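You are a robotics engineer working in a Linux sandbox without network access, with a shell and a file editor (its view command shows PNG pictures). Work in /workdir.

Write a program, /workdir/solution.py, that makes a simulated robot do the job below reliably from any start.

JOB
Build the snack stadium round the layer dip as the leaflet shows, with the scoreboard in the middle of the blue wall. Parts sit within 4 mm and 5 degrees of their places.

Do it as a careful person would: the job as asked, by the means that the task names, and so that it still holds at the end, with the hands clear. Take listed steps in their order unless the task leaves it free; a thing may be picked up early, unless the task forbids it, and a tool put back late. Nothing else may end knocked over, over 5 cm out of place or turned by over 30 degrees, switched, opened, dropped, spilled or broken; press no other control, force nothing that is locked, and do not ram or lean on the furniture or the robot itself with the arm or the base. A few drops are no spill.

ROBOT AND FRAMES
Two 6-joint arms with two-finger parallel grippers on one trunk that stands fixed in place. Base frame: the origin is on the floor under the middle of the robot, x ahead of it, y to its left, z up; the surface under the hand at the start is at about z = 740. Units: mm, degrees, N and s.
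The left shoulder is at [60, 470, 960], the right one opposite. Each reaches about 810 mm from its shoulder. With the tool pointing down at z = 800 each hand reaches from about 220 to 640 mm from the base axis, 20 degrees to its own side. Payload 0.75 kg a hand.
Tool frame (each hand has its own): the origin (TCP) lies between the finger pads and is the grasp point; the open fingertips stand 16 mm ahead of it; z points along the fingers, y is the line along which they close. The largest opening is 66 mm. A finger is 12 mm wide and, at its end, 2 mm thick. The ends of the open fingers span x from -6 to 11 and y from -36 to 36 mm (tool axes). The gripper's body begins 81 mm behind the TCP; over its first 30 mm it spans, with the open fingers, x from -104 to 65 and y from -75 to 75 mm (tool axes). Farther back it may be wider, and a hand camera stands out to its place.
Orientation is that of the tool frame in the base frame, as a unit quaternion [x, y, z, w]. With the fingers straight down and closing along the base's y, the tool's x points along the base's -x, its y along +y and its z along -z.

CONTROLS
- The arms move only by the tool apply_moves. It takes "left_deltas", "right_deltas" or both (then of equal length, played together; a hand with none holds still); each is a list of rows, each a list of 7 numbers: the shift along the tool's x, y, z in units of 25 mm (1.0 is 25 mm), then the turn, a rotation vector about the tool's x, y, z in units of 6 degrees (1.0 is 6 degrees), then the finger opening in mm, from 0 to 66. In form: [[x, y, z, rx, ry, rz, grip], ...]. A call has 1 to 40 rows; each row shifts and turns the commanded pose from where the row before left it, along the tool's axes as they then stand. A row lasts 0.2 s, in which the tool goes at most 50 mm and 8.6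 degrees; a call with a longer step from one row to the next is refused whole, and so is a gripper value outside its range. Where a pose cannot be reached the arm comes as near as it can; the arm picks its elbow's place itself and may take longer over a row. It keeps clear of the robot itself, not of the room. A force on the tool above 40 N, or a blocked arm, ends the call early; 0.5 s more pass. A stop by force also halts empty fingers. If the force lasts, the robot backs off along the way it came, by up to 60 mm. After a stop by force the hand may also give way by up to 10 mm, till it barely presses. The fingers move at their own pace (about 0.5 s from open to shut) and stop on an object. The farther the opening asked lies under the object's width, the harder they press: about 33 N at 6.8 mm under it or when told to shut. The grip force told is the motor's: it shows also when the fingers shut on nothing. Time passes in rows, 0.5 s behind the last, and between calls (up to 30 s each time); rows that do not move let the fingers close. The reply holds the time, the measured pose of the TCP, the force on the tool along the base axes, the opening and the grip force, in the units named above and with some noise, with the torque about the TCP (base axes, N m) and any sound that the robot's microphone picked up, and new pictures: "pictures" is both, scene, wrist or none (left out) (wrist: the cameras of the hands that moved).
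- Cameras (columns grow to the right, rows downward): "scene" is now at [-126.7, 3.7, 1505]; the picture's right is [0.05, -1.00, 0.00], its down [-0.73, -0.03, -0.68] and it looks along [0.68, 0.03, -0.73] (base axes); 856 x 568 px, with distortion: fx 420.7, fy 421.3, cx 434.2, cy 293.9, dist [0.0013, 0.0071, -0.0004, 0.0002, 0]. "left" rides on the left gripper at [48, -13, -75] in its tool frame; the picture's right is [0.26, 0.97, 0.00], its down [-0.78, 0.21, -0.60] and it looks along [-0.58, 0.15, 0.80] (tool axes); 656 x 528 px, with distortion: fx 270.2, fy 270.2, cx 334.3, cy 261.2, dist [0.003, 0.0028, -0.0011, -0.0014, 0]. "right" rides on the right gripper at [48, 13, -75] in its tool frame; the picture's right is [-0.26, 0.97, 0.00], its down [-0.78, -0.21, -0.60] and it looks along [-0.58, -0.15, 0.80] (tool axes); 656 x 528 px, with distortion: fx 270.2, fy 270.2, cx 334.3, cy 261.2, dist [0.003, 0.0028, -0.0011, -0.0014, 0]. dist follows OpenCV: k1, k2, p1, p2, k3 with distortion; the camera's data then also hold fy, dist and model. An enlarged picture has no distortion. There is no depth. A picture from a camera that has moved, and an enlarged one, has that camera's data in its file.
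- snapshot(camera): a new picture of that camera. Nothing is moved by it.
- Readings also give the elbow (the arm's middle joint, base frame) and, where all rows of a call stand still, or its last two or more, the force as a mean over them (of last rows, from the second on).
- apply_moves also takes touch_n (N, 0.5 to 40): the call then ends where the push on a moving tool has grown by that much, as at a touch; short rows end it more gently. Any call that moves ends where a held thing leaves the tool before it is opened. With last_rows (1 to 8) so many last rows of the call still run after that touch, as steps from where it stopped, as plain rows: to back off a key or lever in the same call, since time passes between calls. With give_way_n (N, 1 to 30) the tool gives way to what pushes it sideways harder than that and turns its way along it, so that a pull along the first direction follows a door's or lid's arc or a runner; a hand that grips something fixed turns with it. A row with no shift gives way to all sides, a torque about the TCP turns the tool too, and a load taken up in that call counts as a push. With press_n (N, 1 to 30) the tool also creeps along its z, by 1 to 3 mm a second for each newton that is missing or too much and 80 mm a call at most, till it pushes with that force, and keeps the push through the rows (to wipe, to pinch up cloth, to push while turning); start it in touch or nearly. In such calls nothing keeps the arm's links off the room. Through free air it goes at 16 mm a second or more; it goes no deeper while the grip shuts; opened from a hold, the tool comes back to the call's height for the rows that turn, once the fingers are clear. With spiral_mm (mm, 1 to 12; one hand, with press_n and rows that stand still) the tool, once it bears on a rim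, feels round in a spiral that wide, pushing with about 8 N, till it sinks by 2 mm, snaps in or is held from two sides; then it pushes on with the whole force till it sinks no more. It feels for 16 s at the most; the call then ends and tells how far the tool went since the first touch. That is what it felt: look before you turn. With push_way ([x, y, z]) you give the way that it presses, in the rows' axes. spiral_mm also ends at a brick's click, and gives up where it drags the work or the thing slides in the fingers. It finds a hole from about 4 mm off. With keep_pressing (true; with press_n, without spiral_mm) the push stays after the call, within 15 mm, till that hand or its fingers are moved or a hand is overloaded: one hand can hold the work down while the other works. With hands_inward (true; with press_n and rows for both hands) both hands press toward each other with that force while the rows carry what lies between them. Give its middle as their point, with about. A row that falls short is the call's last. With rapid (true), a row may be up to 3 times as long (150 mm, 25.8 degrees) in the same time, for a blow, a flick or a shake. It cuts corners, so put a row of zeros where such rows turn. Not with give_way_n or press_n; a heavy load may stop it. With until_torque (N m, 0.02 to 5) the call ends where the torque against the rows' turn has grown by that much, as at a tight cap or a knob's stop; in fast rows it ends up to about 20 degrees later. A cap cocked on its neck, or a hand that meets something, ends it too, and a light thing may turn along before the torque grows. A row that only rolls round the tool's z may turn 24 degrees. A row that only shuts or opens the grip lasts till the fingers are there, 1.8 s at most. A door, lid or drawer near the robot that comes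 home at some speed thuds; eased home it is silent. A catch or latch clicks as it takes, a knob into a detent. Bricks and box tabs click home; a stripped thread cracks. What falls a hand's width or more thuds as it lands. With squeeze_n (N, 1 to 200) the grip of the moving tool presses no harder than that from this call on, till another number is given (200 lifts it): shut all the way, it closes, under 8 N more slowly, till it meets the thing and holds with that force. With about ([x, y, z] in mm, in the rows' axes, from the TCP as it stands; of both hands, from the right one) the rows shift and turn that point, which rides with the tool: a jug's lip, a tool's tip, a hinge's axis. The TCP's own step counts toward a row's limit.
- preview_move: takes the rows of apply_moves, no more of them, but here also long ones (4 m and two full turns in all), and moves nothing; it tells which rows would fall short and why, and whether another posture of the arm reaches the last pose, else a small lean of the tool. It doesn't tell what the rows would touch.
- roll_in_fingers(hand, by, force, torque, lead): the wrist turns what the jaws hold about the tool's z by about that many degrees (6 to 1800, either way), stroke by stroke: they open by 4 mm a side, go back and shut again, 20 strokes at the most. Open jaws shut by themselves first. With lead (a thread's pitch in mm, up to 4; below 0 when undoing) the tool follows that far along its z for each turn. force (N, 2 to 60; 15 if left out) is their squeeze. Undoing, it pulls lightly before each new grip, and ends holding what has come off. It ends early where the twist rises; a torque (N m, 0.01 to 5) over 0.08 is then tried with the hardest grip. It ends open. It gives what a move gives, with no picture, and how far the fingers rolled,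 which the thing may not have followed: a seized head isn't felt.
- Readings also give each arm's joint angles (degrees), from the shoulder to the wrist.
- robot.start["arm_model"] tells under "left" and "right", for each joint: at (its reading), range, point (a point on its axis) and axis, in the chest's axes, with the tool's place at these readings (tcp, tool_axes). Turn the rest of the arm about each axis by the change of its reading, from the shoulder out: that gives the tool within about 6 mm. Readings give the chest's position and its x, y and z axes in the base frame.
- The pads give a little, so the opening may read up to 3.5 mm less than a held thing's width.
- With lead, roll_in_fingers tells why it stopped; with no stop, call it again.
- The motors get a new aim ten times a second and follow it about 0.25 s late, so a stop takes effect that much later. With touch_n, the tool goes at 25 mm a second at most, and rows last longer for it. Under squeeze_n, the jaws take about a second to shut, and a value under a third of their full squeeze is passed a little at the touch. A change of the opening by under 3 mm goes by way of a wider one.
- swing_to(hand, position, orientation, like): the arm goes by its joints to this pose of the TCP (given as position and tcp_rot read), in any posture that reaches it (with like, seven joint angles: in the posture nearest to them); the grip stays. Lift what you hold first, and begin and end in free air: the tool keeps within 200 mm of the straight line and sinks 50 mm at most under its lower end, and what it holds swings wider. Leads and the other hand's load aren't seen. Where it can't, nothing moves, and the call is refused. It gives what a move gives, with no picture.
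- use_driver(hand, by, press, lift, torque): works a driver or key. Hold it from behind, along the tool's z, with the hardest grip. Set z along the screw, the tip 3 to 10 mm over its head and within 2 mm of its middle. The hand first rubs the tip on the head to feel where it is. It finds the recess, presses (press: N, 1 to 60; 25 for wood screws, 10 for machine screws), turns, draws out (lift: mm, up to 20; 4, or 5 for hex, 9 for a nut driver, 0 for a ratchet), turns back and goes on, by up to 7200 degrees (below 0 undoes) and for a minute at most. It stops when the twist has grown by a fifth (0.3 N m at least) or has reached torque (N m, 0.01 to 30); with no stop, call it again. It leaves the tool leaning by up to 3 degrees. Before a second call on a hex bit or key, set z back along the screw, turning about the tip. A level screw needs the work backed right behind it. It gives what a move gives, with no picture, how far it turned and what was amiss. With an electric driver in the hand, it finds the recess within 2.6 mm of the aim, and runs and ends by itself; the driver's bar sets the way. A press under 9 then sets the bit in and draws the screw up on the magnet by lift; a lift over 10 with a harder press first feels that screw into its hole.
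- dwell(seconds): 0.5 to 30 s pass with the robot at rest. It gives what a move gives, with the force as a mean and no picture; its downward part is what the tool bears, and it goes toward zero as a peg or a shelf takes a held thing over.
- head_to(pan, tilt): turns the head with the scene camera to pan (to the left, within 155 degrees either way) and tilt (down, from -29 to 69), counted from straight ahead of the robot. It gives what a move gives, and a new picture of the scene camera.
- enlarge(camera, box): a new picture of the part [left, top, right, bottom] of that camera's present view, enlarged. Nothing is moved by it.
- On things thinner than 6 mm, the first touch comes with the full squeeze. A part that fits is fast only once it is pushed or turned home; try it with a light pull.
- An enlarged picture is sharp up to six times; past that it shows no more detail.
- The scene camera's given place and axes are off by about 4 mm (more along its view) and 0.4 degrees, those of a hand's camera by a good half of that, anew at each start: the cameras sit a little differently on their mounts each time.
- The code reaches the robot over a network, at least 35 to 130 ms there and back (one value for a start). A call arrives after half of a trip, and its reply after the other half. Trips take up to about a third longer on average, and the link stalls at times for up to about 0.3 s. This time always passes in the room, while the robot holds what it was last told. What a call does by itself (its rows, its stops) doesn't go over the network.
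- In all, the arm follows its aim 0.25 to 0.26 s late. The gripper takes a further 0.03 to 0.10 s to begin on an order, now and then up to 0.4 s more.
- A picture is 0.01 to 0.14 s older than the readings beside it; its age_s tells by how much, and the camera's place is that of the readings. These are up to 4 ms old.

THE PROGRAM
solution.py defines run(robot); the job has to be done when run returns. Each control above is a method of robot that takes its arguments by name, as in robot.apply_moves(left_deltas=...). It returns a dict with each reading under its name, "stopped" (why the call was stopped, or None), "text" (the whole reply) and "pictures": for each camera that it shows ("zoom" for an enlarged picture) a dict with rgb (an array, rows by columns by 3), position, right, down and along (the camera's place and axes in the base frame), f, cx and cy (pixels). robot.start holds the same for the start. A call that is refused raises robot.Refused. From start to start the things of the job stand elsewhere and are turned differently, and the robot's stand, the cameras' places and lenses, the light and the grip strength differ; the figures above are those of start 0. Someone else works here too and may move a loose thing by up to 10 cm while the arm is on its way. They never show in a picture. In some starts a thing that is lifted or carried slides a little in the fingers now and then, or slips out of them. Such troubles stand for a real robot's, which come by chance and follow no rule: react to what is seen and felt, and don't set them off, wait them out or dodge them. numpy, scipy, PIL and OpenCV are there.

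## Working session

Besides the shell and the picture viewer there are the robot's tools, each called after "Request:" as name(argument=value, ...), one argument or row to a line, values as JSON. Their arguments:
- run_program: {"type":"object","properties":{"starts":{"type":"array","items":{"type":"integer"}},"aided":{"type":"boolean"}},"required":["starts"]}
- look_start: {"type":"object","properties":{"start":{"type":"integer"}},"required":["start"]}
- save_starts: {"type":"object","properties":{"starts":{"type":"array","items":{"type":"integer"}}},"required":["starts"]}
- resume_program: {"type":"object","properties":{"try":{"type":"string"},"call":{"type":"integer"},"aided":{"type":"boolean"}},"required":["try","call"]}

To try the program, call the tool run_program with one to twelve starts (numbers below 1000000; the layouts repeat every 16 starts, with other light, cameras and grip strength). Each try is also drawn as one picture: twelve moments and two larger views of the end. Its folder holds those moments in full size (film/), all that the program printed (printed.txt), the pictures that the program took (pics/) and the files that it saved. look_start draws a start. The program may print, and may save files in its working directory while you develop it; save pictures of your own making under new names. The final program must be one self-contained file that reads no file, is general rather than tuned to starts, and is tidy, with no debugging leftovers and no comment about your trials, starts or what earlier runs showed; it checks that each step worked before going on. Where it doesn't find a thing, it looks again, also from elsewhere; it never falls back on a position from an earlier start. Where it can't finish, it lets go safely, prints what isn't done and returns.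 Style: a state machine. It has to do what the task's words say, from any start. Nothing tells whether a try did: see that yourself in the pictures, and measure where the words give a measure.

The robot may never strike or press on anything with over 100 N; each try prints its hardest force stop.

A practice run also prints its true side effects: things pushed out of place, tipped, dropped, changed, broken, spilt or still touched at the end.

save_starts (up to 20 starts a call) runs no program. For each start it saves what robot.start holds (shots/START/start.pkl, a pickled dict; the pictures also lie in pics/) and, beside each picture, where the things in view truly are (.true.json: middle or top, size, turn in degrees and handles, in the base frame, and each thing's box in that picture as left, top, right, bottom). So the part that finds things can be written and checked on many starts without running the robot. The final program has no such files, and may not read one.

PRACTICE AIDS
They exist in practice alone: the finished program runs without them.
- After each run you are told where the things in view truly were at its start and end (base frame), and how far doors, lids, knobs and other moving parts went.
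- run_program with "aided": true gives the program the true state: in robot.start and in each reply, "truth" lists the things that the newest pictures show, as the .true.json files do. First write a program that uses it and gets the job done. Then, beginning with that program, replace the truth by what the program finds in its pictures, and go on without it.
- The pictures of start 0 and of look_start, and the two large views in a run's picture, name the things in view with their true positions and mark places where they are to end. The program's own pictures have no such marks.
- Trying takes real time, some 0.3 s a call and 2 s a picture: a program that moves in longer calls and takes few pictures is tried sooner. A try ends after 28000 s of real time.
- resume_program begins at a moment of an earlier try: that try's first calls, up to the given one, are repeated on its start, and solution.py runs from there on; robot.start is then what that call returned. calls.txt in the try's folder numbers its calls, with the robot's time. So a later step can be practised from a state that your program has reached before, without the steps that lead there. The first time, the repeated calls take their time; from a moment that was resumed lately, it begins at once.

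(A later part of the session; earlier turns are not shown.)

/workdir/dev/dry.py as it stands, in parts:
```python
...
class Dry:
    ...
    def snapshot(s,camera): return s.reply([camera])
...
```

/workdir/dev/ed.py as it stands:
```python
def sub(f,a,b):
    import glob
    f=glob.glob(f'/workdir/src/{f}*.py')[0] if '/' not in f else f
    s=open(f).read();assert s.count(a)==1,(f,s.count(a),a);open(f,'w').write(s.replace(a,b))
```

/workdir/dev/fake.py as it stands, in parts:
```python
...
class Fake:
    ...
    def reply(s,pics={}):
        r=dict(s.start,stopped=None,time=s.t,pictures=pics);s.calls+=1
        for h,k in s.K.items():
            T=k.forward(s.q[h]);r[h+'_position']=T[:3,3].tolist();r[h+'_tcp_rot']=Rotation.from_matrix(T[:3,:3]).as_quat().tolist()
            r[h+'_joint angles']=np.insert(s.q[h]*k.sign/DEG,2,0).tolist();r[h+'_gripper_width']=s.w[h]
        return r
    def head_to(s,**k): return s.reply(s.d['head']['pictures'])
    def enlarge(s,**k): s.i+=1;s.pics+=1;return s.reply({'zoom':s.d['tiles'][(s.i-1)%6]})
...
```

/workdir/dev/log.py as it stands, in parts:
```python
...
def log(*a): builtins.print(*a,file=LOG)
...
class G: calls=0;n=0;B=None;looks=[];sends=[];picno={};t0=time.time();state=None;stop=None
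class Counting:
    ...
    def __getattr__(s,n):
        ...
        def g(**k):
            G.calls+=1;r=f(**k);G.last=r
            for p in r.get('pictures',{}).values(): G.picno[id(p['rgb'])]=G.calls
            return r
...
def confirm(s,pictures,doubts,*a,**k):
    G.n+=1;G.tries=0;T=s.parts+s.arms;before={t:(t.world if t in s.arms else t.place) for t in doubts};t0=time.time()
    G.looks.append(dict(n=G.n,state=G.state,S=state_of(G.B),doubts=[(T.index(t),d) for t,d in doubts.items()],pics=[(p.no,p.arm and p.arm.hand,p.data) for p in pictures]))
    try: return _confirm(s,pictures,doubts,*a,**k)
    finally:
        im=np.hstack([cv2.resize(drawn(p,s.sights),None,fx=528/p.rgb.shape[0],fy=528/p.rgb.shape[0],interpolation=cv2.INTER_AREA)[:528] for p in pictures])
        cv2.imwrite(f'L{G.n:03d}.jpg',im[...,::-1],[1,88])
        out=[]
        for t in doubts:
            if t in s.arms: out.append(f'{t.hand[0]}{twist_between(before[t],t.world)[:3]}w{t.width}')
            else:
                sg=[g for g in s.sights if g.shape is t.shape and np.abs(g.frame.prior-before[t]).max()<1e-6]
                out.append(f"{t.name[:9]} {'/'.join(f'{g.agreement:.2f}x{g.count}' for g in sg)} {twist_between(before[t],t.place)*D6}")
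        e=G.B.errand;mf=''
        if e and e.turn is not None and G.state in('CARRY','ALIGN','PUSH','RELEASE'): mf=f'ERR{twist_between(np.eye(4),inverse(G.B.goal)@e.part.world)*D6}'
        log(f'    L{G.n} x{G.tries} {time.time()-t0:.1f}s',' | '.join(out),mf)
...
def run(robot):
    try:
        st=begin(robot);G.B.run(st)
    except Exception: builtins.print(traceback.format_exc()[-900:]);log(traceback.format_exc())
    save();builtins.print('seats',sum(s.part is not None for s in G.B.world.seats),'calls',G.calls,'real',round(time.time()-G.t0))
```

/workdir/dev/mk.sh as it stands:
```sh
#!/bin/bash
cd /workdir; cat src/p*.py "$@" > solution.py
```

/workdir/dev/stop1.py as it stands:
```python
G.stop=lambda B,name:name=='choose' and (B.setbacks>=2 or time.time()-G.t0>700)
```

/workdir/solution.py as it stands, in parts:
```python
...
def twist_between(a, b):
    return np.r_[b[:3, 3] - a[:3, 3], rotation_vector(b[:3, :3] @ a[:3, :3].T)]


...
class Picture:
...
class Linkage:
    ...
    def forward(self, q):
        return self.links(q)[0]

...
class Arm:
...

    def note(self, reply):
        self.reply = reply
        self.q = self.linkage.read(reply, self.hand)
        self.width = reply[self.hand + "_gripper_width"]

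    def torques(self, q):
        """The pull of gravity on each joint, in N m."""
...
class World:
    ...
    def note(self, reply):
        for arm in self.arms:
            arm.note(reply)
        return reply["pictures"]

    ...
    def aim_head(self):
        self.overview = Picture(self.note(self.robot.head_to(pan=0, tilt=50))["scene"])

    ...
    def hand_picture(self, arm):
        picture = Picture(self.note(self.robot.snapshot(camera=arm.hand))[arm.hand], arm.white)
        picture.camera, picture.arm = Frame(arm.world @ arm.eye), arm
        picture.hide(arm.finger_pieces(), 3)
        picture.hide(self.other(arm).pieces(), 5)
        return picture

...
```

Request:
run_program(
  starts=[0,5,6,7,13,14],
)

```text
start 0: the program ran to its end; ended at 11 s after 4 calls; force stops 0; side effects: none; picture: runs/012_start0/film.png
truly, at the start (base frame, mm): stadium base middle [480.0, -55.0, 750.0], turned -90.0 degrees; layer dip dish middle [341.0, -340.0, 770.0], turned -92.0 degrees; red snack tray middle [465.0, -425.0, 761.0], turned -87.0 degrees; blue snack tray middle [537.0, -375.0, 761.0], turned -90.0 degrees; white snack tray middle [621.0, -324.0, 761.0], turned -99.0 degrees; black snack tray middle [613.0, -458.0, 761.0], turned -72.0 degrees; red stadium wall middle [437.0, 408.0, 778.0], turned 10.0 degrees; blue stadium wall middle [443.0, 373.0, 778.0], turned 10.0 degrees; white stadium wall middle [449.0, 337.0, 778.0], turned 10.0 degrees; white stadium wall middle [455.0, 302.0, 778.0], turned 10.0 degrees; corner post middle [298.0, -31.0, 782.0], turned 171.0 degrees; corner post middle [767.0, 245.0, 782.0], turned 46.0 degrees; corner post middle [697.0, 204.0, 782.0], turned 99.0 degrees; corner post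 middle [316.0, 243.0, 782.0], turned 163.0 degrees; goal post middle [320.0, 177.0, 808.0], turned -88.0 degrees; orange pennant middle [487.0, 162.0, 792.0], turned -87.0 degrees
truly, at the end (base frame, mm): stadium base middle [480.0, -55.0, 750.0], turned -90.0 degrees; layer dip dish middle [341.0, -340.0, 770.0], turned -92.0 degrees; red snack tray middle [465.0, -425.0, 761.0], turned -87.0 degrees; blue snack tray middle [537.0, -375.0, 761.0], turned -90.0 degrees; white snack tray middle [621.0, -324.0, 761.0], turned -99.0 degrees; black snack tray middle [613.0, -458.0, 761.0], turned -72.0 degrees; red stadium wall middle [437.0, 408.0, 778.0], turned 10.0 degrees; blue stadium wall middle [443.0, 373.0, 778.0], turned 10.0 degrees; white stadium wall middle [449.0, 337.0, 778.0], turned 10.0 degrees; white stadium wall middle [455.0, 302.0, 778.0], turned 10.0 degrees; corner post middle [298.0, -31.0, 782.0], turned 171.0 degrees; corner post middle [767.0, 245.0, 782.0], turned 46.0 degrees; corner post middle [697.0, 204.0, 782.0], turned 99.0 degrees; corner post middle [316.0, 243.0, 782.0], turned 163.0 degrees; goal post middle [320.0, 177.0, 808.0], turned -88.0 degrees; orange pennant middle [487.0, 162.0, 792.0], turned -87.0 degrees

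  File "solution.py", line 1446, in panorama
    self.table_view = self.from_head(stitched([self.enlarged(corner, corner + size) for corner in corners]))
                                               ~~~~~~~~~~~~~^^^^^^^^^^^^^^^^^^^^^^^
  File "solution.py", line 1423, in enlarged
    return self.note(self.robot.enlarge(camera="scene", box=np.rint([*low, *high]).astype(int).tolist()))["zoom"]
           ~~~~~~~~~^^^^^^^^^^^^^^^^^^^^^^^^^^^^^^^^^^^^^^^^^^^^^^^^^^^^^^^^^^^^^^^^^^^^^^^^^^^^^^^^^^^^^
  File "solution.py", line 1414, in note
    arm.note(reply)
    ~~~~~~~~^^^^^^^
  File "solution.py", line 939, in note
    self.q = self.linkage.read(reply, self.hand)
             ~~~~~~~~~~~~~~~~~^^^^^^^^^^^^^^^^^^
  File "solution.py", line 804, in read
    told = self.angles(reply[hand + "_joint angles"])
                       ~~~~~^^^^^^^^^^^^^^^^^^^^^^^^
KeyError: 'left_joint angles'

seats 0 calls 4 real 23

start 5: the program ran to its end; ended at 11 s after 4 calls; force stops 0; side effects: none; picture: runs/012_start5/film.png
truly, at the start (base frame, mm): stadium base middle [480.0, -55.0, 750.0], turned -90.0 degrees; layer dip dish middle [357.0, -399.0, 770.0], turned -75.0 degrees; red snack tray middle [458.0, -375.0, 761.0], turned -90.0 degrees; blue snack tray middle [525.0, -398.0, 761.0], turned -89.0 degrees; white snack tray middle [604.0, -325.0, 761.0], turned -87.0 degrees; black snack tray middle [616.0, -455.0, 761.0], turned -100.0 degrees; red stadium wall middle [443.0, 391.0, 778.0], turned -8.0 degrees; blue stadium wall middle [438.0, 356.0, 778.0], turned -8.0 degrees; white stadium wall middle [433.0, 320.0, 778.0], turned -8.0 degrees; white stadium wall middle [428.0, 284.0, 778.0], turned -8.0 degrees; corner post middle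 [397.0, 460.0, 782.0], turned -115.0 degrees; corner post middle [561.0, 503.0, 782.0], turned -91.0 degrees; corner post middle [301.0, 36.0, 782.0], turned -65.0 degrees; corner post middle [622.0, 190.0, 782.0], turned 39.0 degrees; goal post middle [320.0, 177.0, 808.0], turned -86.0 degrees; orange pennant middle [487.0, 165.0, 792.0], turned -86.0 degrees
truly, at the end (base frame, mm): stadium base middle [480.0, -55.0, 750.0], turned -90.0 degrees; layer dip dish middle [357.0, -399.0, 770.0], turned -75.0 degrees; red snack tray middle [458.0, -375.0, 761.0], turned -90.0 degrees; blue snack tray middle [525.0, -398.0, 761.0], turned -89.0 degrees; white snack tray middle [604.0, -325.0, 761.0], turned -87.0 degrees; black snack tray middle [616.0, -455.0, 761.0], turned -100.0 degrees; red stadium wall middle [443.0, 391.0, 778.0], turned -8.0 degrees; blue stadium wall middle [438.0, 356.0, 778.0], turned -8.0 degrees; white stadium wall middle [433.0, 320.0, 778.0], turned -8.0 degrees; white stadium wall middle [428.0, 284.0, 778.0], turned -8.0 degrees; corner post middle [397.0, 460.0, 782.0], turned -115.0 degrees; corner post middle [561.0, 503.0, 782.0], turned -91.0 degrees; corner post middle [301.0, 36.0, 782.0], turned -65.0 degrees; corner post middle [622.0, 190.0, 782.0], turned 39.0 degrees; goal post middle [320.0, 177.0, 808.0], turned -86.0 degrees; orange pennant middle [487.0, 165.0, 792.0], turned -86.0 degrees

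  File "solution.py", line 1446, in panorama
    self.table_view = self.from_head(stitched([self.enlarged(corner, corner + size) for corner in corners]))
                                               ~~~~~~~~~~~~~^^^^^^^^^^^^^^^^^^^^^^^
  File "solution.py", line 1423, in enlarged
    return self.note(self.robot.enlarge(camera="scene", box=np.rint([*low, *high]).astype(int).tolist()))["zoom"]
           ~~~~~~~~~^^^^^^^^^^^^^^^^^^^^^^^^^^^^^^^^^^^^^^^^^^^^^^^^^^^^^^^^^^^^^^^^^^^^^^^^^^^^^^^^^^^^^
  File "solution.py", line 1414, in note
    arm.note(reply)
    ~~~~~~~~^^^^^^^
  File "solution.py", line 939, in note
    self.q = self.linkage.read(reply, self.hand)
             ~~~~~~~~~~~~~~~~~^^^^^^^^^^^^^^^^^^
  File "solution.py", line 804, in read
    told = self.angles(reply[hand + "_joint angles"])
                       ~~~~~^^^^^^^^^^^^^^^^^^^^^^^^
KeyError: 'left_joint angles'

seats 0 calls 4 real 24

start 6: the program ran to its end; ended at 10 s after 4 calls; force stops 0; side effects: none; picture: runs/012_start6/film.png
truly, at the start (base frame, mm): stadium base middle [445.0, 32.0, 750.0], turned -88.0 degrees; layer dip dish middle [348.0, -341.0, 770.0], turned 84.0 degrees; red snack tray middle [464.0, -325.0, 761.0], turned -91.0 degrees; blue snack tray middle [532.0, -323.0, 761.0], turned -91.0 degrees; white snack tray middle [616.0, -225.0, 761.0], turned -90.0 degrees; black snack tray middle [612.0, -374.0, 761.0], turned -87.0 degrees; red stadium wall middle [522.0, 508.0, 778.0], turned -10.0 degrees; blue stadium wall middle [515.0, 472.0, 778.0], turned -10.0 degrees; white stadium wall middle [509.0, 437.0, 778.0], turned -10.0 degrees; white stadium wall middle [502.0, 402.0, 778.0], turned -10.0 degrees; corner post middle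 [310.0, 347.0, 782.0], turned 79.0 degrees; corner post middle [352.0, 408.0, 782.0], turned 27.0 degrees; corner post middle [674.0, 131.0, 782.0], turned 6.0 degrees; corner post middle [384.0, 599.0, 782.0], turned -148.0 degrees; goal post middle [386.0, 291.0, 808.0], turned -92.0 degrees; orange pennant middle [551.0, 262.0, 792.0], turned -92.0 degrees
truly, at the end (base frame, mm): stadium base middle [445.0, 32.0, 750.0], turned -88.0 degrees; layer dip dish middle [348.0, -341.0, 770.0], turned 84.0 degrees; red snack tray middle [464.0, -325.0, 761.0], turned -91.0 degrees; blue snack tray middle [532.0, -323.0, 761.0], turned -91.0 degrees; white snack tray middle [616.0, -225.0, 761.0], turned -90.0 degrees; black snack tray middle [612.0, -374.0, 761.0], turned -87.0 degrees; red stadium wall middle [522.0, 508.0, 778.0], turned -10.0 degrees; blue stadium wall middle [515.0, 472.0, 778.0], turned -10.0 degrees; white stadium wall middle [509.0, 437.0, 778.0], turned -10.0 degrees; white stadium wall middle [502.0, 402.0, 778.0], turned -10.0 degrees; corner post middle [310.0, 347.0, 782.0], turned 79.0 degrees; corner post middle [352.0, 408.0, 782.0], turned 27.0 degrees; corner post middle [674.0, 131.0, 782.0], turned 6.0 degrees; corner post middle [384.0, 599.0, 782.0], turned -148.0 degrees; goal post middle [386.0, 291.0, 808.0], turned -92.0 degrees; orange pennant middle [551.0, 262.0, 792.0], turned -92.0 degrees

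  File "solution.py", line 1446, in panorama
    self.table_view = self.from_head(stitched([self.enlarged(corner, corner + size) for corner in corners]))
                                               ~~~~~~~~~~~~~^^^^^^^^^^^^^^^^^^^^^^^
  File "solution.py", line 1423, in enlarged
    return self.note(self.robot.enlarge(camera="scene", box=np.rint([*low, *high]).astype(int).tolist()))["zoom"]
           ~~~~~~~~~^^^^^^^^^^^^^^^^^^^^^^^^^^^^^^^^^^^^^^^^^^^^^^^^^^^^^^^^^^^^^^^^^^^^^^^^^^^^^^^^^^^^^
  File "solution.py", line 1414, in note
    arm.note(reply)
    ~~~~~~~~^^^^^^^
  File "solution.py", line 939, in note
    self.q = self.linkage.read(reply, self.hand)
             ~~~~~~~~~~~~~~~~~^^^^^^^^^^^^^^^^^^
  File "solution.py", line 804, in read
    told = self.angles(reply[hand + "_joint angles"])
                       ~~~~~^^^^^^^^^^^^^^^^^^^^^^^^
KeyError: 'left_joint angles'

seats 0 calls 4 real 22

start 7: the program ran to its end; ended at 10 s after 4 calls; force stops 0; side effects: none; picture: runs/012_start7/film.png
truly, at the start (base frame, mm): stadium base middle [430.0, -5.0, 750.0], turned -90.0 degrees; layer dip dish middle [320.0, -306.0, 770.0], turned -89.0 degrees; red snack tray middle [423.0, -359.0, 761.0], turned -90.0 degrees; blue snack tray middle [495.0, -314.0, 761.0], turned -88.0 degrees; white snack tray middle [569.0, -284.0, 761.0], turned -96.0 degrees; black snack tray middle [570.0, -415.0, 761.0], turned -90.0 degrees; red stadium wall middle [436.0, 446.0, 778.0], turned 1.0 degrees; blue stadium wall middle [436.0, 410.0, 778.0], turned 1.0 degrees; white stadium wall middle [437.0, 374.0, 778.0], turned 1.0 degrees; white stadium wall middle [438.0, 338.0, 778.0], turned 1.0 degrees; corner post middle [286.0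, 269.0, 782.0], turned -94.0 degrees; corner post middle [415.0, 535.0, 782.0], turned 174.0 degrees; corner post middle [728.0, 247.0, 782.0], turned -171.0 degrees; corner post middle [563.0, 291.0, 782.0], turned -97.0 degrees; goal post middle [386.0, 210.0, 808.0], turned -82.0 degrees; orange pennant middle [554.0, 211.0, 792.0], turned -82.0 degrees
truly, at the end (base frame, mm): stadium base middle [430.0, -5.0, 750.0], turned -90.0 degrees; layer dip dish middle [320.0, -306.0, 770.0], turned -89.0 degrees; red snack tray middle [423.0, -359.0, 761.0], turned -90.0 degrees; blue snack tray middle [495.0, -314.0, 761.0], turned -88.0 degrees; white snack tray middle [569.0, -284.0, 761.0], turned -96.0 degrees; black snack tray middle [570.0, -415.0, 761.0], turned -90.0 degrees; red stadium wall middle [436.0, 446.0, 778.0], turned 1.0 degrees; blue stadium wall middle [436.0, 410.0, 778.0], turned 1.0 degrees; white stadium wall middle [437.0, 374.0, 778.0], turned 1.0 degrees; white stadium wall middle [438.0, 338.0, 778.0], turned 1.0 degrees; corner post middle [286.0, 269.0, 782.0], turned -94.0 degrees; corner post middle [415.0, 535.0, 782.0], turned 174.0 degrees; corner post middle [728.0, 247.0, 782.0], turned -171.0 degrees; corner post middle [563.0, 291.0, 782.0], turned -97.0 degrees; goal post middle [386.0, 210.0, 808.0], turned -82.0 degrees; orange pennant middle [554.0, 211.0, 792.0], turned -82.0 degrees

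  File "solution.py", line 1446, in panorama
    self.table_view = self.from_head(stitched([self.enlarged(corner, corner + size) for corner in corners]))
                                               ~~~~~~~~~~~~~^^^^^^^^^^^^^^^^^^^^^^^
  File "solution.py", line 1423, in enlarged
    return self.note(self.robot.enlarge(camera="scene", box=np.rint([*low, *high]).astype(int).tolist()))["zoom"]
           ~~~~~~~~~^^^^^^^^^^^^^^^^^^^^^^^^^^^^^^^^^^^^^^^^^^^^^^^^^^^^^^^^^^^^^^^^^^^^^^^^^^^^^^^^^^^^^
  File "solution.py", line 1414, in note
    arm.note(reply)
    ~~~~~~~~^^^^^^^
  File "solution.py", line 939, in note
    self.q = self.linkage.read(reply, self.hand)
             ~~~~~~~~~~~~~~~~~^^^^^^^^^^^^^^^^^^
  File "solution.py", line 804, in read
    told = self.angles(reply[hand + "_joint angles"])
                       ~~~~~^^^^^^^^^^^^^^^^^^^^^^^^
KeyError: 'left_joint angles'

seats 0 calls 4 real 22

start 13: the program ran to its end; ended at 11 s after 4 calls; force stops 0; side effects: none; picture: runs/012_start13/film.png
truly, at the start (base frame, mm): stadium base middle [503.0, -67.0, 750.0], turned -90.0 degrees; layer dip dish middle [365.0, -345.0, 770.0], turned -92.0 degrees; red snack tray middle [390.0, -499.0, 761.0], turned 3.0 degrees; blue snack tray middle [539.0, -390.0, 761.0], turned -88.0 degrees; white snack tray middle [605.0, -329.0, 761.0], turned -89.0 degrees; black snack tray middle [613.0, -457.0, 761.0], turned -89.0 degrees; red stadium wall middle [495.0, 362.0, 778.0], turned -17.0 degrees; blue stadium wall middle [485.0, 328.0, 778.0], turned -17.0 degrees; white stadium wall middle [474.0, 293.0, 778.0], turned -17.0 degrees; white stadium wall middle [464.0, 259.0, 778.0], turned -17.0 degrees; corner post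 middle [314.0, -74.0, 782.0], turned -159.0 degrees; corner post middle [598.0, 500.0, 782.0], turned 55.0 degrees; corner post middle [313.0, 121.0, 782.0], turned -32.0 degrees; corner post middle [702.0, 243.0, 782.0], turned 90.0 degrees; goal post middle [370.0, 179.0, 808.0], turned -90.0 degrees; orange pennant middle [536.0, 156.0, 792.0], turned -90.0 degrees
truly, at the end (base frame, mm): stadium base middle [503.0, -67.0, 750.0], turned -90.0 degrees; layer dip dish middle [365.0, -345.0, 770.0], turned -92.0 degrees; red snack tray middle [390.0, -499.0, 761.0], turned 3.0 degrees; blue snack tray middle [539.0, -390.0, 761.0], turned -88.0 degrees; white snack tray middle [605.0, -329.0, 761.0], turned -89.0 degrees; black snack tray middle [613.0, -457.0, 761.0], turned -89.0 degrees; red stadium wall middle [495.0, 362.0, 778.0], turned -17.0 degrees; blue stadium wall middle [485.0, 328.0, 778.0], turned -17.0 degrees; white stadium wall middle [474.0, 293.0, 778.0], turned -17.0 degrees; white stadium wall middle [464.0, 259.0, 778.0], turned -17.0 degrees; corner post middle [314.0, -74.0, 782.0], turned -159.0 degrees; corner post middle [598.0, 500.0, 782.0], turned 55.0 degrees; corner post middle [313.0, 121.0, 782.0], turned -32.0 degrees; corner post middle [702.0, 243.0, 782.0], turned 90.0 degrees; goal post middle [370.0, 179.0, 808.0], turned -90.0 degrees; orange pennant middle [536.0, 156.0, 792.0], turned -90.0 degrees

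  File "solution.py", line 1446, in panorama
    self.table_view = self.from_head(stitched([self.enlarged(corner, corner + size) for corner in corners]))
                                               ~~~~~~~~~~~~~^^^^^^^^^^^^^^^^^^^^^^^
  File "solution.py", line 1423, in enlarged
    return self.note(self.robot.enlarge(camera="scene", box=np.rint([*low, *high]).astype(int).tolist()))["zoom"]
           ~~~~~~~~~^^^^^^^^^^^^^^^^^^^^^^^^^^^^^^^^^^^^^^^^^^^^^^^^^^^^^^^^^^^^^^^^^^^^^^^^^^^^^^^^^^^^^
  File "solution.py", line 1414, in note
    arm.note(reply)
    ~~~~~~~~^^^^^^^
  File "solution.py", line 939, in note
    self.q = self.linkage.read(reply, self.hand)
             ~~~~~~~~~~~~~~~~~^^^^^^^^^^^^^^^^^^
  File "solution.py", line 804, in read
    told = self.angles(reply[hand + "_joint angles"])
                       ~~~~~^^^^^^^^^^^^^^^^^^^^^^^^
KeyError: 'left_joint angles'

seats 0 calls 4 real 19

start 14: the program ran to its end; ended at 11 s after 4 calls; force stops 0; side effects: none; picture: runs/012_start14/film.png
truly, at the start (base frame, mm): stadium base middle [426.0, -12.0, 750.0], turned -91.0 degrees; layer dip dish middle [312.0, -339.0, 770.0], turned -83.0 degrees; red snack tray middle [422.0, -344.0, 761.0], turned -89.0 degrees; blue snack tray middle [487.0, -325.0, 761.0], turned -90.0 degrees; white snack tray middle [556.0, -282.0, 761.0], turned -96.0 degrees; black snack tray middle [567.0, -422.0, 761.0], turned -91.0 degrees; red stadium wall middle [496.0, 436.0, 778.0], turned -13.0 degrees; blue stadium wall middle [488.0, 401.0, 778.0], turned -13.0 degrees; white stadium wall middle [480.0, 366.0, 778.0], turned -13.0 degrees; white stadium wall middle [471.0, 331.0, 778.0], turned -13.0 degrees; corner post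 middle [337.0, 543.0, 782.0], turned 57.0 degrees; corner post middle [299.0, 305.0, 782.0], turned 80.0 degrees; corner post middle [607.0, 98.0, 782.0], turned 131.0 degrees; corner post middle [302.0, 450.0, 782.0], turned -61.0 degrees; goal post middle [293.0, 237.0, 808.0], turned -87.0 degrees; orange pennant middle [460.0, 222.0, 792.0], turned -87.0 degrees
truly, at the end (base frame, mm): stadium base middle [426.0, -12.0, 750.0], turned -91.0 degrees; layer dip dish middle [312.0, -339.0, 770.0], turned -83.0 degrees; red snack tray middle [422.0, -344.0, 761.0], turned -89.0 degrees; blue snack tray middle [487.0, -325.0, 761.0], turned -90.0 degrees; white snack tray middle [556.0, -282.0, 761.0], turned -96.0 degrees; black snack tray middle [567.0, -422.0, 761.0], turned -91.0 degrees; red stadium wall middle [496.0, 436.0, 778.0], turned -13.0 degrees; blue stadium wall middle [488.0, 401.0, 778.0], turned -13.0 degrees; white stadium wall middle [480.0, 366.0, 778.0], turned -13.0 degrees; white stadium wall middle [471.0, 331.0, 778.0], turned -13.0 degrees; corner post middle [337.0, 543.0, 782.0], turned 57.0 degrees; corner post middle [299.0, 305.0, 782.0], turned 80.0 degrees; corner post middle [607.0, 98.0, 782.0], turned 131.0 degrees; corner post middle [302.0, 450.0, 782.0], turned -61.0 degrees; goal post middle [293.0, 237.0, 808.0], turned -87.0 degrees; orange pennant middle [460.0, 222.0, 792.0], turned -87.0 degrees

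  File "solution.py", line 1446, in panorama
    self.table_view = self.from_head(stitched([self.enlarged(corner, corner + size) for corner in corners]))
                                               ~~~~~~~~~~~~~^^^^^^^^^^^^^^^^^^^^^^^
  File "solution.py", line 1423, in enlarged
    return self.note(self.robot.enlarge(camera="scene", box=np.rint([*low, *high]).astype(int).tolist()))["zoom"]
           ~~~~~~~~~^^^^^^^^^^^^^^^^^^^^^^^^^^^^^^^^^^^^^^^^^^^^^^^^^^^^^^^^^^^^^^^^^^^^^^^^^^^^^^^^^^^^^
  File "solution.py", line 1414, in note
    arm.note(reply)
    ~~~~~~~~^^^^^^^
  File "solution.py", line 939, in note
    self.q = self.linkage.read(reply, self.hand)
             ~~~~~~~~~~~~~~~~~^^^^^^^^^^^^^^^^^^
  File "solution.py", line 804, in read
    told = self.angles(reply[hand + "_joint angles"])
                       ~~~~~^^^^^^^^^^^^^^^^^^^^^^^^
KeyError: 'left_joint angles'

seats 0 calls 4 real 18
```

```bash
cd /workdir/dev; export OMP_NUM_THREADS=1; cat ../runs/012_start0/pics/000_left.json; python3 - <<'EOF'
from ed import sub
sub('p6','''        return self.note(self.robot.enlarge(camera="scene", box=np.rint([*low, *high]).astype(int).tolist()))["zoom"]''',
'''        return self.robot.enlarge(camera="scene", box=np.rint([*low, *high]).astype(int).tolist())["pictures"]["zoom"]''')
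sub('p6','''Picture(self.note(self.robot.snapshot(camera=arm.hand))[arm.hand], arm.white)''','''Picture(self.robot.snapshot(camera=arm.hand)["pictures"][arm.hand], arm.white)''')
sub('p6','''Picture(self.note(self.robot.head_to(pan=0, tilt=50))["scene"])''','''Picture(self.robot.head_to(pan=0, tilt=50)["pictures"]["scene"])''')
sub('p6','''    def note(self, reply):
        for arm in self.arms:
            arm.note(reply)
        return reply["pictures"]

''','')
sub('/workdir/dev/log.py','G.calls+=1;r=f(**k);G.last=r','G.calls+=1;r=f(**k);G.last=r if "time" in r else G.last')
sub('/workdir/dev/log.py','''w{t.width}')''','''w{t.width}'+''.join(f'c{twist_between(t.linkage.forward(t.q)@t.mount,p.told)[:3]}' for p in pictures if p.arm is t))''')
sub('/workdir/dev/log.py','format_exc()[-900:]','format_exc()[-300:]')
EOF
./mk.sh dev/log.py dev/stop1.py; sed -i 's/>700/>420/' ../solution.py
```

```text
{"position": [379.6, 226.3, 1052.5], "right": [-0.2554, 0.9668, 0.0095], "down": [0.7841, 0.2014, 0.587], "along": [0.5656, 0.1574, -0.8096], "f": 270.2, "cx": 334.3, "cy": 261.2, "fy": 270.2, "dist": [0.003, 0.0028, -0.0011, -0.0014, 0], "model": "radial", "age_s": 0.034}
```

Request:
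run_program(
  starts=[7],
)

```text
start 7: the program ran to its end; ended at 157 s after 72 calls; force stops 0; side effects: stadium score is still touched; picture: runs/013_start7/film.png
truly, at the start (base frame, mm): stadium base middle [430.0, -5.0, 750.0], turned -90.0 degrees; layer dip dish middle [320.0, -306.0, 770.0], turned -89.0 degrees; red snack tray middle [423.0, -359.0, 761.0], turned -90.0 degrees; blue snack tray middle [495.0, -314.0, 761.0], turned -88.0 degrees; white snack tray middle [569.0, -284.0, 761.0], turned -96.0 degrees; black snack tray middle [570.0, -415.0, 761.0], turned -90.0 degrees; red stadium wall middle [436.0, 446.0, 778.0], turned 1.0 degrees; blue stadium wall middle [436.0, 410.0, 778.0], turned 1.0 degrees; white stadium wall middle [437.0, 374.0, 778.0], turned 1.0 degrees; white stadium wall middle [438.0, 338.0, 778.0], turned 1.0 degrees; corner post middle [286.0, 269.0, 782.0], turned -94.0 degrees; corner post middle [415.0, 535.0, 782.0], turned 174.0 degrees; corner post middle [728.0, 247.0, 782.0], turned -171.0 degrees; corner post middle [563.0, 291.0, 782.0], turned -97.0 degrees; goal post middle [386.0, 210.0, 808.0], turned -82.0 degrees; orange pennant middle [554.0, 211.0, 792.0], turned -82.0 degrees
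truly, at the end (base frame, mm): stadium base middle [430.0, -5.0, 750.0], turned -90.0 degrees; layer dip dish middle [320.0, -306.0, 770.0], turned -89.0 degrees; red snack tray middle [423.0, -359.0, 761.0], turned -90.0 degrees; blue snack tray middle [495.0, -314.0, 761.0], turned -88.0 degrees; white snack tray middle [569.0, -284.0, 761.0], turned -96.0 degrees; black snack tray middle [570.0, -415.0, 761.0], turned -90.0 degrees; red stadium wall middle [436.0, 446.0, 778.0], turned 1.0 degrees; blue stadium wall middle [436.0, 410.0, 778.0], turned 1.0 degrees; white stadium wall middle [437.0, 374.0, 778.0], turned 1.0 degrees; white stadium wall middle [438.0, 338.0, 778.0], turned 1.0 degrees; corner post middle [286.0, 269.0, 782.0], turned -94.0 degrees; corner post middle [415.0, 535.0, 782.0], turned 174.0 degrees; corner post middle [728.0, 247.0, 782.0], turned -171.0 degrees; corner post middle [563.0, 291.0, 782.0], turned -97.0 degrees; goal post middle [386.0, 210.0, 808.0], turned -82.0 degrees; orange pennant middle [554.0, 211.0, 792.0], turned -82.0 degrees
[51 L3] ROUTE: there is no way on for the scoreboard
[54 L4] ROUTE: there is no way on for the scoreboard
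[57 L5] ROUTE: there is no way on for the scoreboard
[60 L6] ROUTE: there is no way on for the scoreboard
[63 L7] ROUTE: there is no way on for the scoreboard
[66 L8] ROUTE: there is no way on for the scoreboard
[69 L9] ROUTE: there is no way on for the scoreboard
[72 L10] ROUTE: there is no way on for the scoreboard
[72 L10] Not done: dip dish, blue tray, red tray, white tray, black tray, left goal post, right goal post, far left corner post, far right corner post, near left corner post, near right corner post, blue wall, red wall, left white wall, right white wall, scoreboard, left pennant, right pennant
seats 0 calls 72 real 237
```

```bash
cd /workdir; ls; wc -l src/*.py dev/*.py; cat runs/013_start7/log.txt | head -100
```

```text
dev
lay.py
pics
runs
shots
solution.py
src
start0
v
    96 src/p0_geometry.py
   119 src/p1_shapes.py
   132 src/p2_parts.py
   287 src/p3_vision.py
    92 src/p3b_search.py
    95 src/p4_kinematics.py
    82 src/p4b_gripper.py
   227 src/p5_arm.py
   152 src/p5b_kit.py
   298 src/p6_world.py
    88 src/p7_motion.py
   162 src/p7b_planner.py
   193 src/p7c_foreman.py
   434 src/p8_builder.py
    13 dev/a1.py
    44 dev/a10.py
    24 dev/a11.py
    19 dev/a2.py
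    54 dev/a3.py
    26 dev/a4.py
     9 dev/a5.py
    24 dev/a6.py
    21 dev/a7.py
    17 dev/a8.py
     8 dev/a9.py
     8 dev/b1.py
    17 dev/b10.py
    12 dev/b11.py
    10 dev/b12.py
    19 dev/b13.py
    20 dev/b14.py
    12 dev/b2.py
     8 dev/b3.py
    17 dev/b4.py
    24 dev/b5.py
    33 dev/b6.py
     9 dev/b7.py
     4 dev/b8.py
    15 dev/b9.py
    12 dev/c1.py
    22 dev/c2.py
    17 dev/c3.py
    23 dev/d1.py
    15 dev/d2.py
     9 dev/d3.py
    16 dev/d4.py
    25 dev/d5.py
    16 dev/d6.py
    34 dev/dry.py
    18 dev/e1.py
    31 dev/e2.py
    30 dev/e3.py
    56 dev/e4.py
   152 dev/e5.py
    55 dev/e6.py
    26 dev/e7.py
    14 dev/e8.py
     4 dev/ed.py
    41 dev/explib.py
    80 dev/fake.py
    36 dev/kin.py
   103 dev/lib.py
   106 dev/log.py
    12 dev/pano.py
     1 dev/stop1.py
     7 dev/t0.py
    15 dev/t1.py
    14 dev/view.py
    96 dev/xlib.py
  4010 total
  SURVEY call 0 t0 real 4
   lost []
  CALIBRATE call 9 t9 real 56
      l n19 miss [-1.   1.6 -7.9  0.7  0.9 -0. ] F [-6.8, 8.3, -0.2]
      l n14 miss [-1.5  1.2 -6.   0.6  0.8  0.3] F [0.0, -0.8, 3.3]
      l n23 miss [-0.1  0.7 -5.8  0.6  0.3 -0.3] F [4.4, -10.2, -2.7]
      l n14 miss [ 0.8 -0.2  0.2  0.3 -0.1 -0. ] F [7.1, -9.8, -2.0]
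      l n23 miss [-1.6 -1.1  0.9 -0.1  0.1 -0.2] F [-8.0, 9.2, -0.4]
      l n35 miss [-0.6  1.2 -1.   0.2  0.4  0.3] F [9.3, -9.9, -0.1]
cal left [1.9 1.4 1.3 1.1 1.2 1.2]
      l n21 miss [-0.3  1.7  1.7  0.6 -0.2 -0.2] F [8.2, 5.0, 3.6]
      r n19 miss [-0.  -0.8 -8.  -0.6  1.1 -0.2] F [-8.0, -7.6, -0.9]
      r n14 miss [-1.3 -1.8 -5.9 -0.8  0.3  0.1] F [-2.9, -1.5, 1.6]
      r n23 miss [-1.9  1.3 -4.4 -0.3  0.4  0.4] F [3.8, 5.3, -3.9]
      r n14 miss [ 0.8  0.6  1.1 -0.1  0.3  0. ] F [5.0, 11.1, -2.7]
      r n23 miss [-1.9 -1.4 -2.1 -0.4  0.  -0.4] F [-9.5, -10.2, -1.3]
      r n34 miss [ 3.2  1.1  4.5  0.5 -0.4 -0.2] F [7.0, 7.9, -1.4]
cal right [1.2 1.4 1.3 1.5 1.4 0.9]
      r n20 miss [ 0.  -0.8 -0.7 -0.3  0.2  0.4] F [10.2, -5.5, 5.8]
  CHOOSE call 35 t109 real 148
ERRAND scoreboard[659.  96.]->aside cpu4 l(29,6,49|h-130 t35 o16z)10.9 pinch
  APPROACH call 35 t109 real 152
      l n23 miss [-4.  -3.6 -3.5  0.4  0.1 -0.5] F [3.5, -0.6, 4.4]
    L1 x1 0.1s scoreboar 0.92x260/0.92x260 [0.2 0.2 0.1 0.  0.3 0. ] | l[-0.3  0.5 -0.7]w56.1c[ 0.2  0.1 -0.1] 
  GRASP call 39 t120 real 165
      l n7 miss [ 0.1  2.5 -3.2  0.1  0.5  0.7] F [-19.1, 9.4, 3.8]
    L2 x1 0.1s scoreboar 0.95x229/0.92x225 [-0.1  0.1 -0.   0.   0.4  0. ] | l[-0.2  0.  -0.1]w56.1c[ 0.   0.  -0.2] 
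      l n4 miss [ 0.9 -0.9 -0.3 -0.3  0.1  0. ] F [-20.4, 9.1, 2.5]
      l n3 miss [ 0.4 -2.   0.4 -0.6  0.3  0. ] F [13.5, -7.3, -4.8]
      l n8 miss [ 0.2  1.6 -1.2 -0.2  0.3 -0. ] F [-18.8, 9.2, 3.2]
      l n3 miss [-1.5 -0.9 -1.4  0.2  0.3  0. ] F [13.1, -6.7, -6.4]
      l n3 miss [ 0.1 -0.4 -0.3  0.2 -0.2 -0.2] F [4.4, -3.4, -6.2]
  LIFT call 48 t130 real 177
      l n8 miss [ 0.4  0.3 -3.8  0.2  0.1  0.1] F [2.1, -1.4, -7.3]
    L3 x1 0.1s scoreboar 0.62x115/0.69x142 [-2.9  0.2 -1.1 -0.8 -2.1 -1.3] | l[-0.9  0.4 -0.9]w18.0c[-0.  -0.1 -0.1] 
  ROUTE call 51 t133 real 181
>>> ROUTE: there is no way on for the scoreboard
  RECOVER call 51 t133 real 182
    L4 x1 0.1s scoreboar 0.64x116/0.74x142 [-1.5  0.4  1.1 -0.5  0.4 -0. ] | l[ 0.5 -0.5  1.1]w18.0c[ 0.4 -0.1  0.6] 
      l n17 miss [ 2.3  0.6  1.3 -0.3 -0.5  0. ] F [31.6, -15.0, 0.6]
  ROUTE call 54 t138 real 189
>>> ROUTE: there is no way on for the scoreboard
  RECOVER call 54 t138 real 190
    L5 x1 0.1s scoreboar 0.80x115/0.89x182 [-8.   0.2  4.7 -0.1 -0.3  0.2] | l[ 0.8 -0.4 -1. ]w18.0c[-0.1  0.4  0.2] 
      l n2 miss [-0.   0.1  0.5 -0.  -0.  -0. ] F [28.2, -14.8, 0.2]
  ROUTE call 57 t140 real 195
>>> ROUTE: there is no way on for the scoreboard
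  RECOVER call 57 t140 real 197
    L6 x1 0.1s scoreboar 0.92x115/0.91x179 [ 0.4  0.7  2.1 -0.1  1.4 -0.9] | l[0.6 0.3 0.5]w18.0c[-0.1  0.2  0.6] 
      l n2 miss [-0.2  0.2  0.9  0.  -0.   0. ] F [24.3, -12.7, -0.7]
  ROUTE call 60 t144 real 203
>>> ROUTE: there is no way on for the scoreboard
  RECOVER call 60 t144 real 205
    L7 x1 0.1s scoreboar 0.90x115/0.92x182 [-0.1 -0.   0.1  0.1  0.   0.1] | l[ 0.2 -0.  -0.2]w18.0c[0.1 0.3 0.4] 
      l n2 miss [-0.1  0.2  0.7 -0.  -0.   0. ] F [20.2, -10.8, -0.8]
  ROUTE call 63 t147 real 211
>>> ROUTE: there is no way on for the scoreboard
  RECOVER call 63 t147 real 214
    L8 x1 0.1s scoreboar 0.92x114/0.91x182 [ 0.  -0.   0.1  0.1  0.   0. ] | l[ 0.2 -0.   0.1]w18.0c[0.1 0.1 0.4] 
      l n2 miss [-0.1 -0.1  1.1 -0.1 -0.  -0. ] F [17.4, -9.3, 0.2]
  ROUTE call 66 t150 real 219
>>> ROUTE: there is no way on for the scoreboard
  RECOVER call 66 t150 real 221
    L9 x1 0.1s scoreboar 0.92x115/0.92x181 [ 0.1  0.  -0.  -0.   0.1  0. ] | l[ 0.1  0.1 -0.3]w18.0c[0.1 0.2 0.2] 
      l n2 miss [ 0.1  0.1  0.5 -0.  -0.1  0. ] F [15.9, -7.9, 0.0]
  ROUTE call 69 t154 real 227
>>> ROUTE: there is no way on for the scoreboard
  RECOVER call 69 t154 real 229
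    L10 x1 0.1s scoreboar 0.91x115/0.93x180 [-0.  -0.1 -0.1  0.  -0.1  0.1] | l[ 0.2  0.  -0.1]w18.0c[-0.1  0.3  0.4] 
      l n2 miss [-0.1  0.1  1.  -0.  -0.   0. ] F [14.6, -7.3, -1.2]
  ROUTE call 72 t157 real 235
>>> ROUTE: there is no way on for the scoreboard
  GIVE_UP call 72 t157 real 237
>>> Not done: dip dish, blue tray, red tray, white tray, black tray, left goal post, right goal post, far left corner post, far right corner post, near left corner post, near right corner post, blue wall, red wall, left white wall, right white wall, scoreboard, left pennant, right pennant
```

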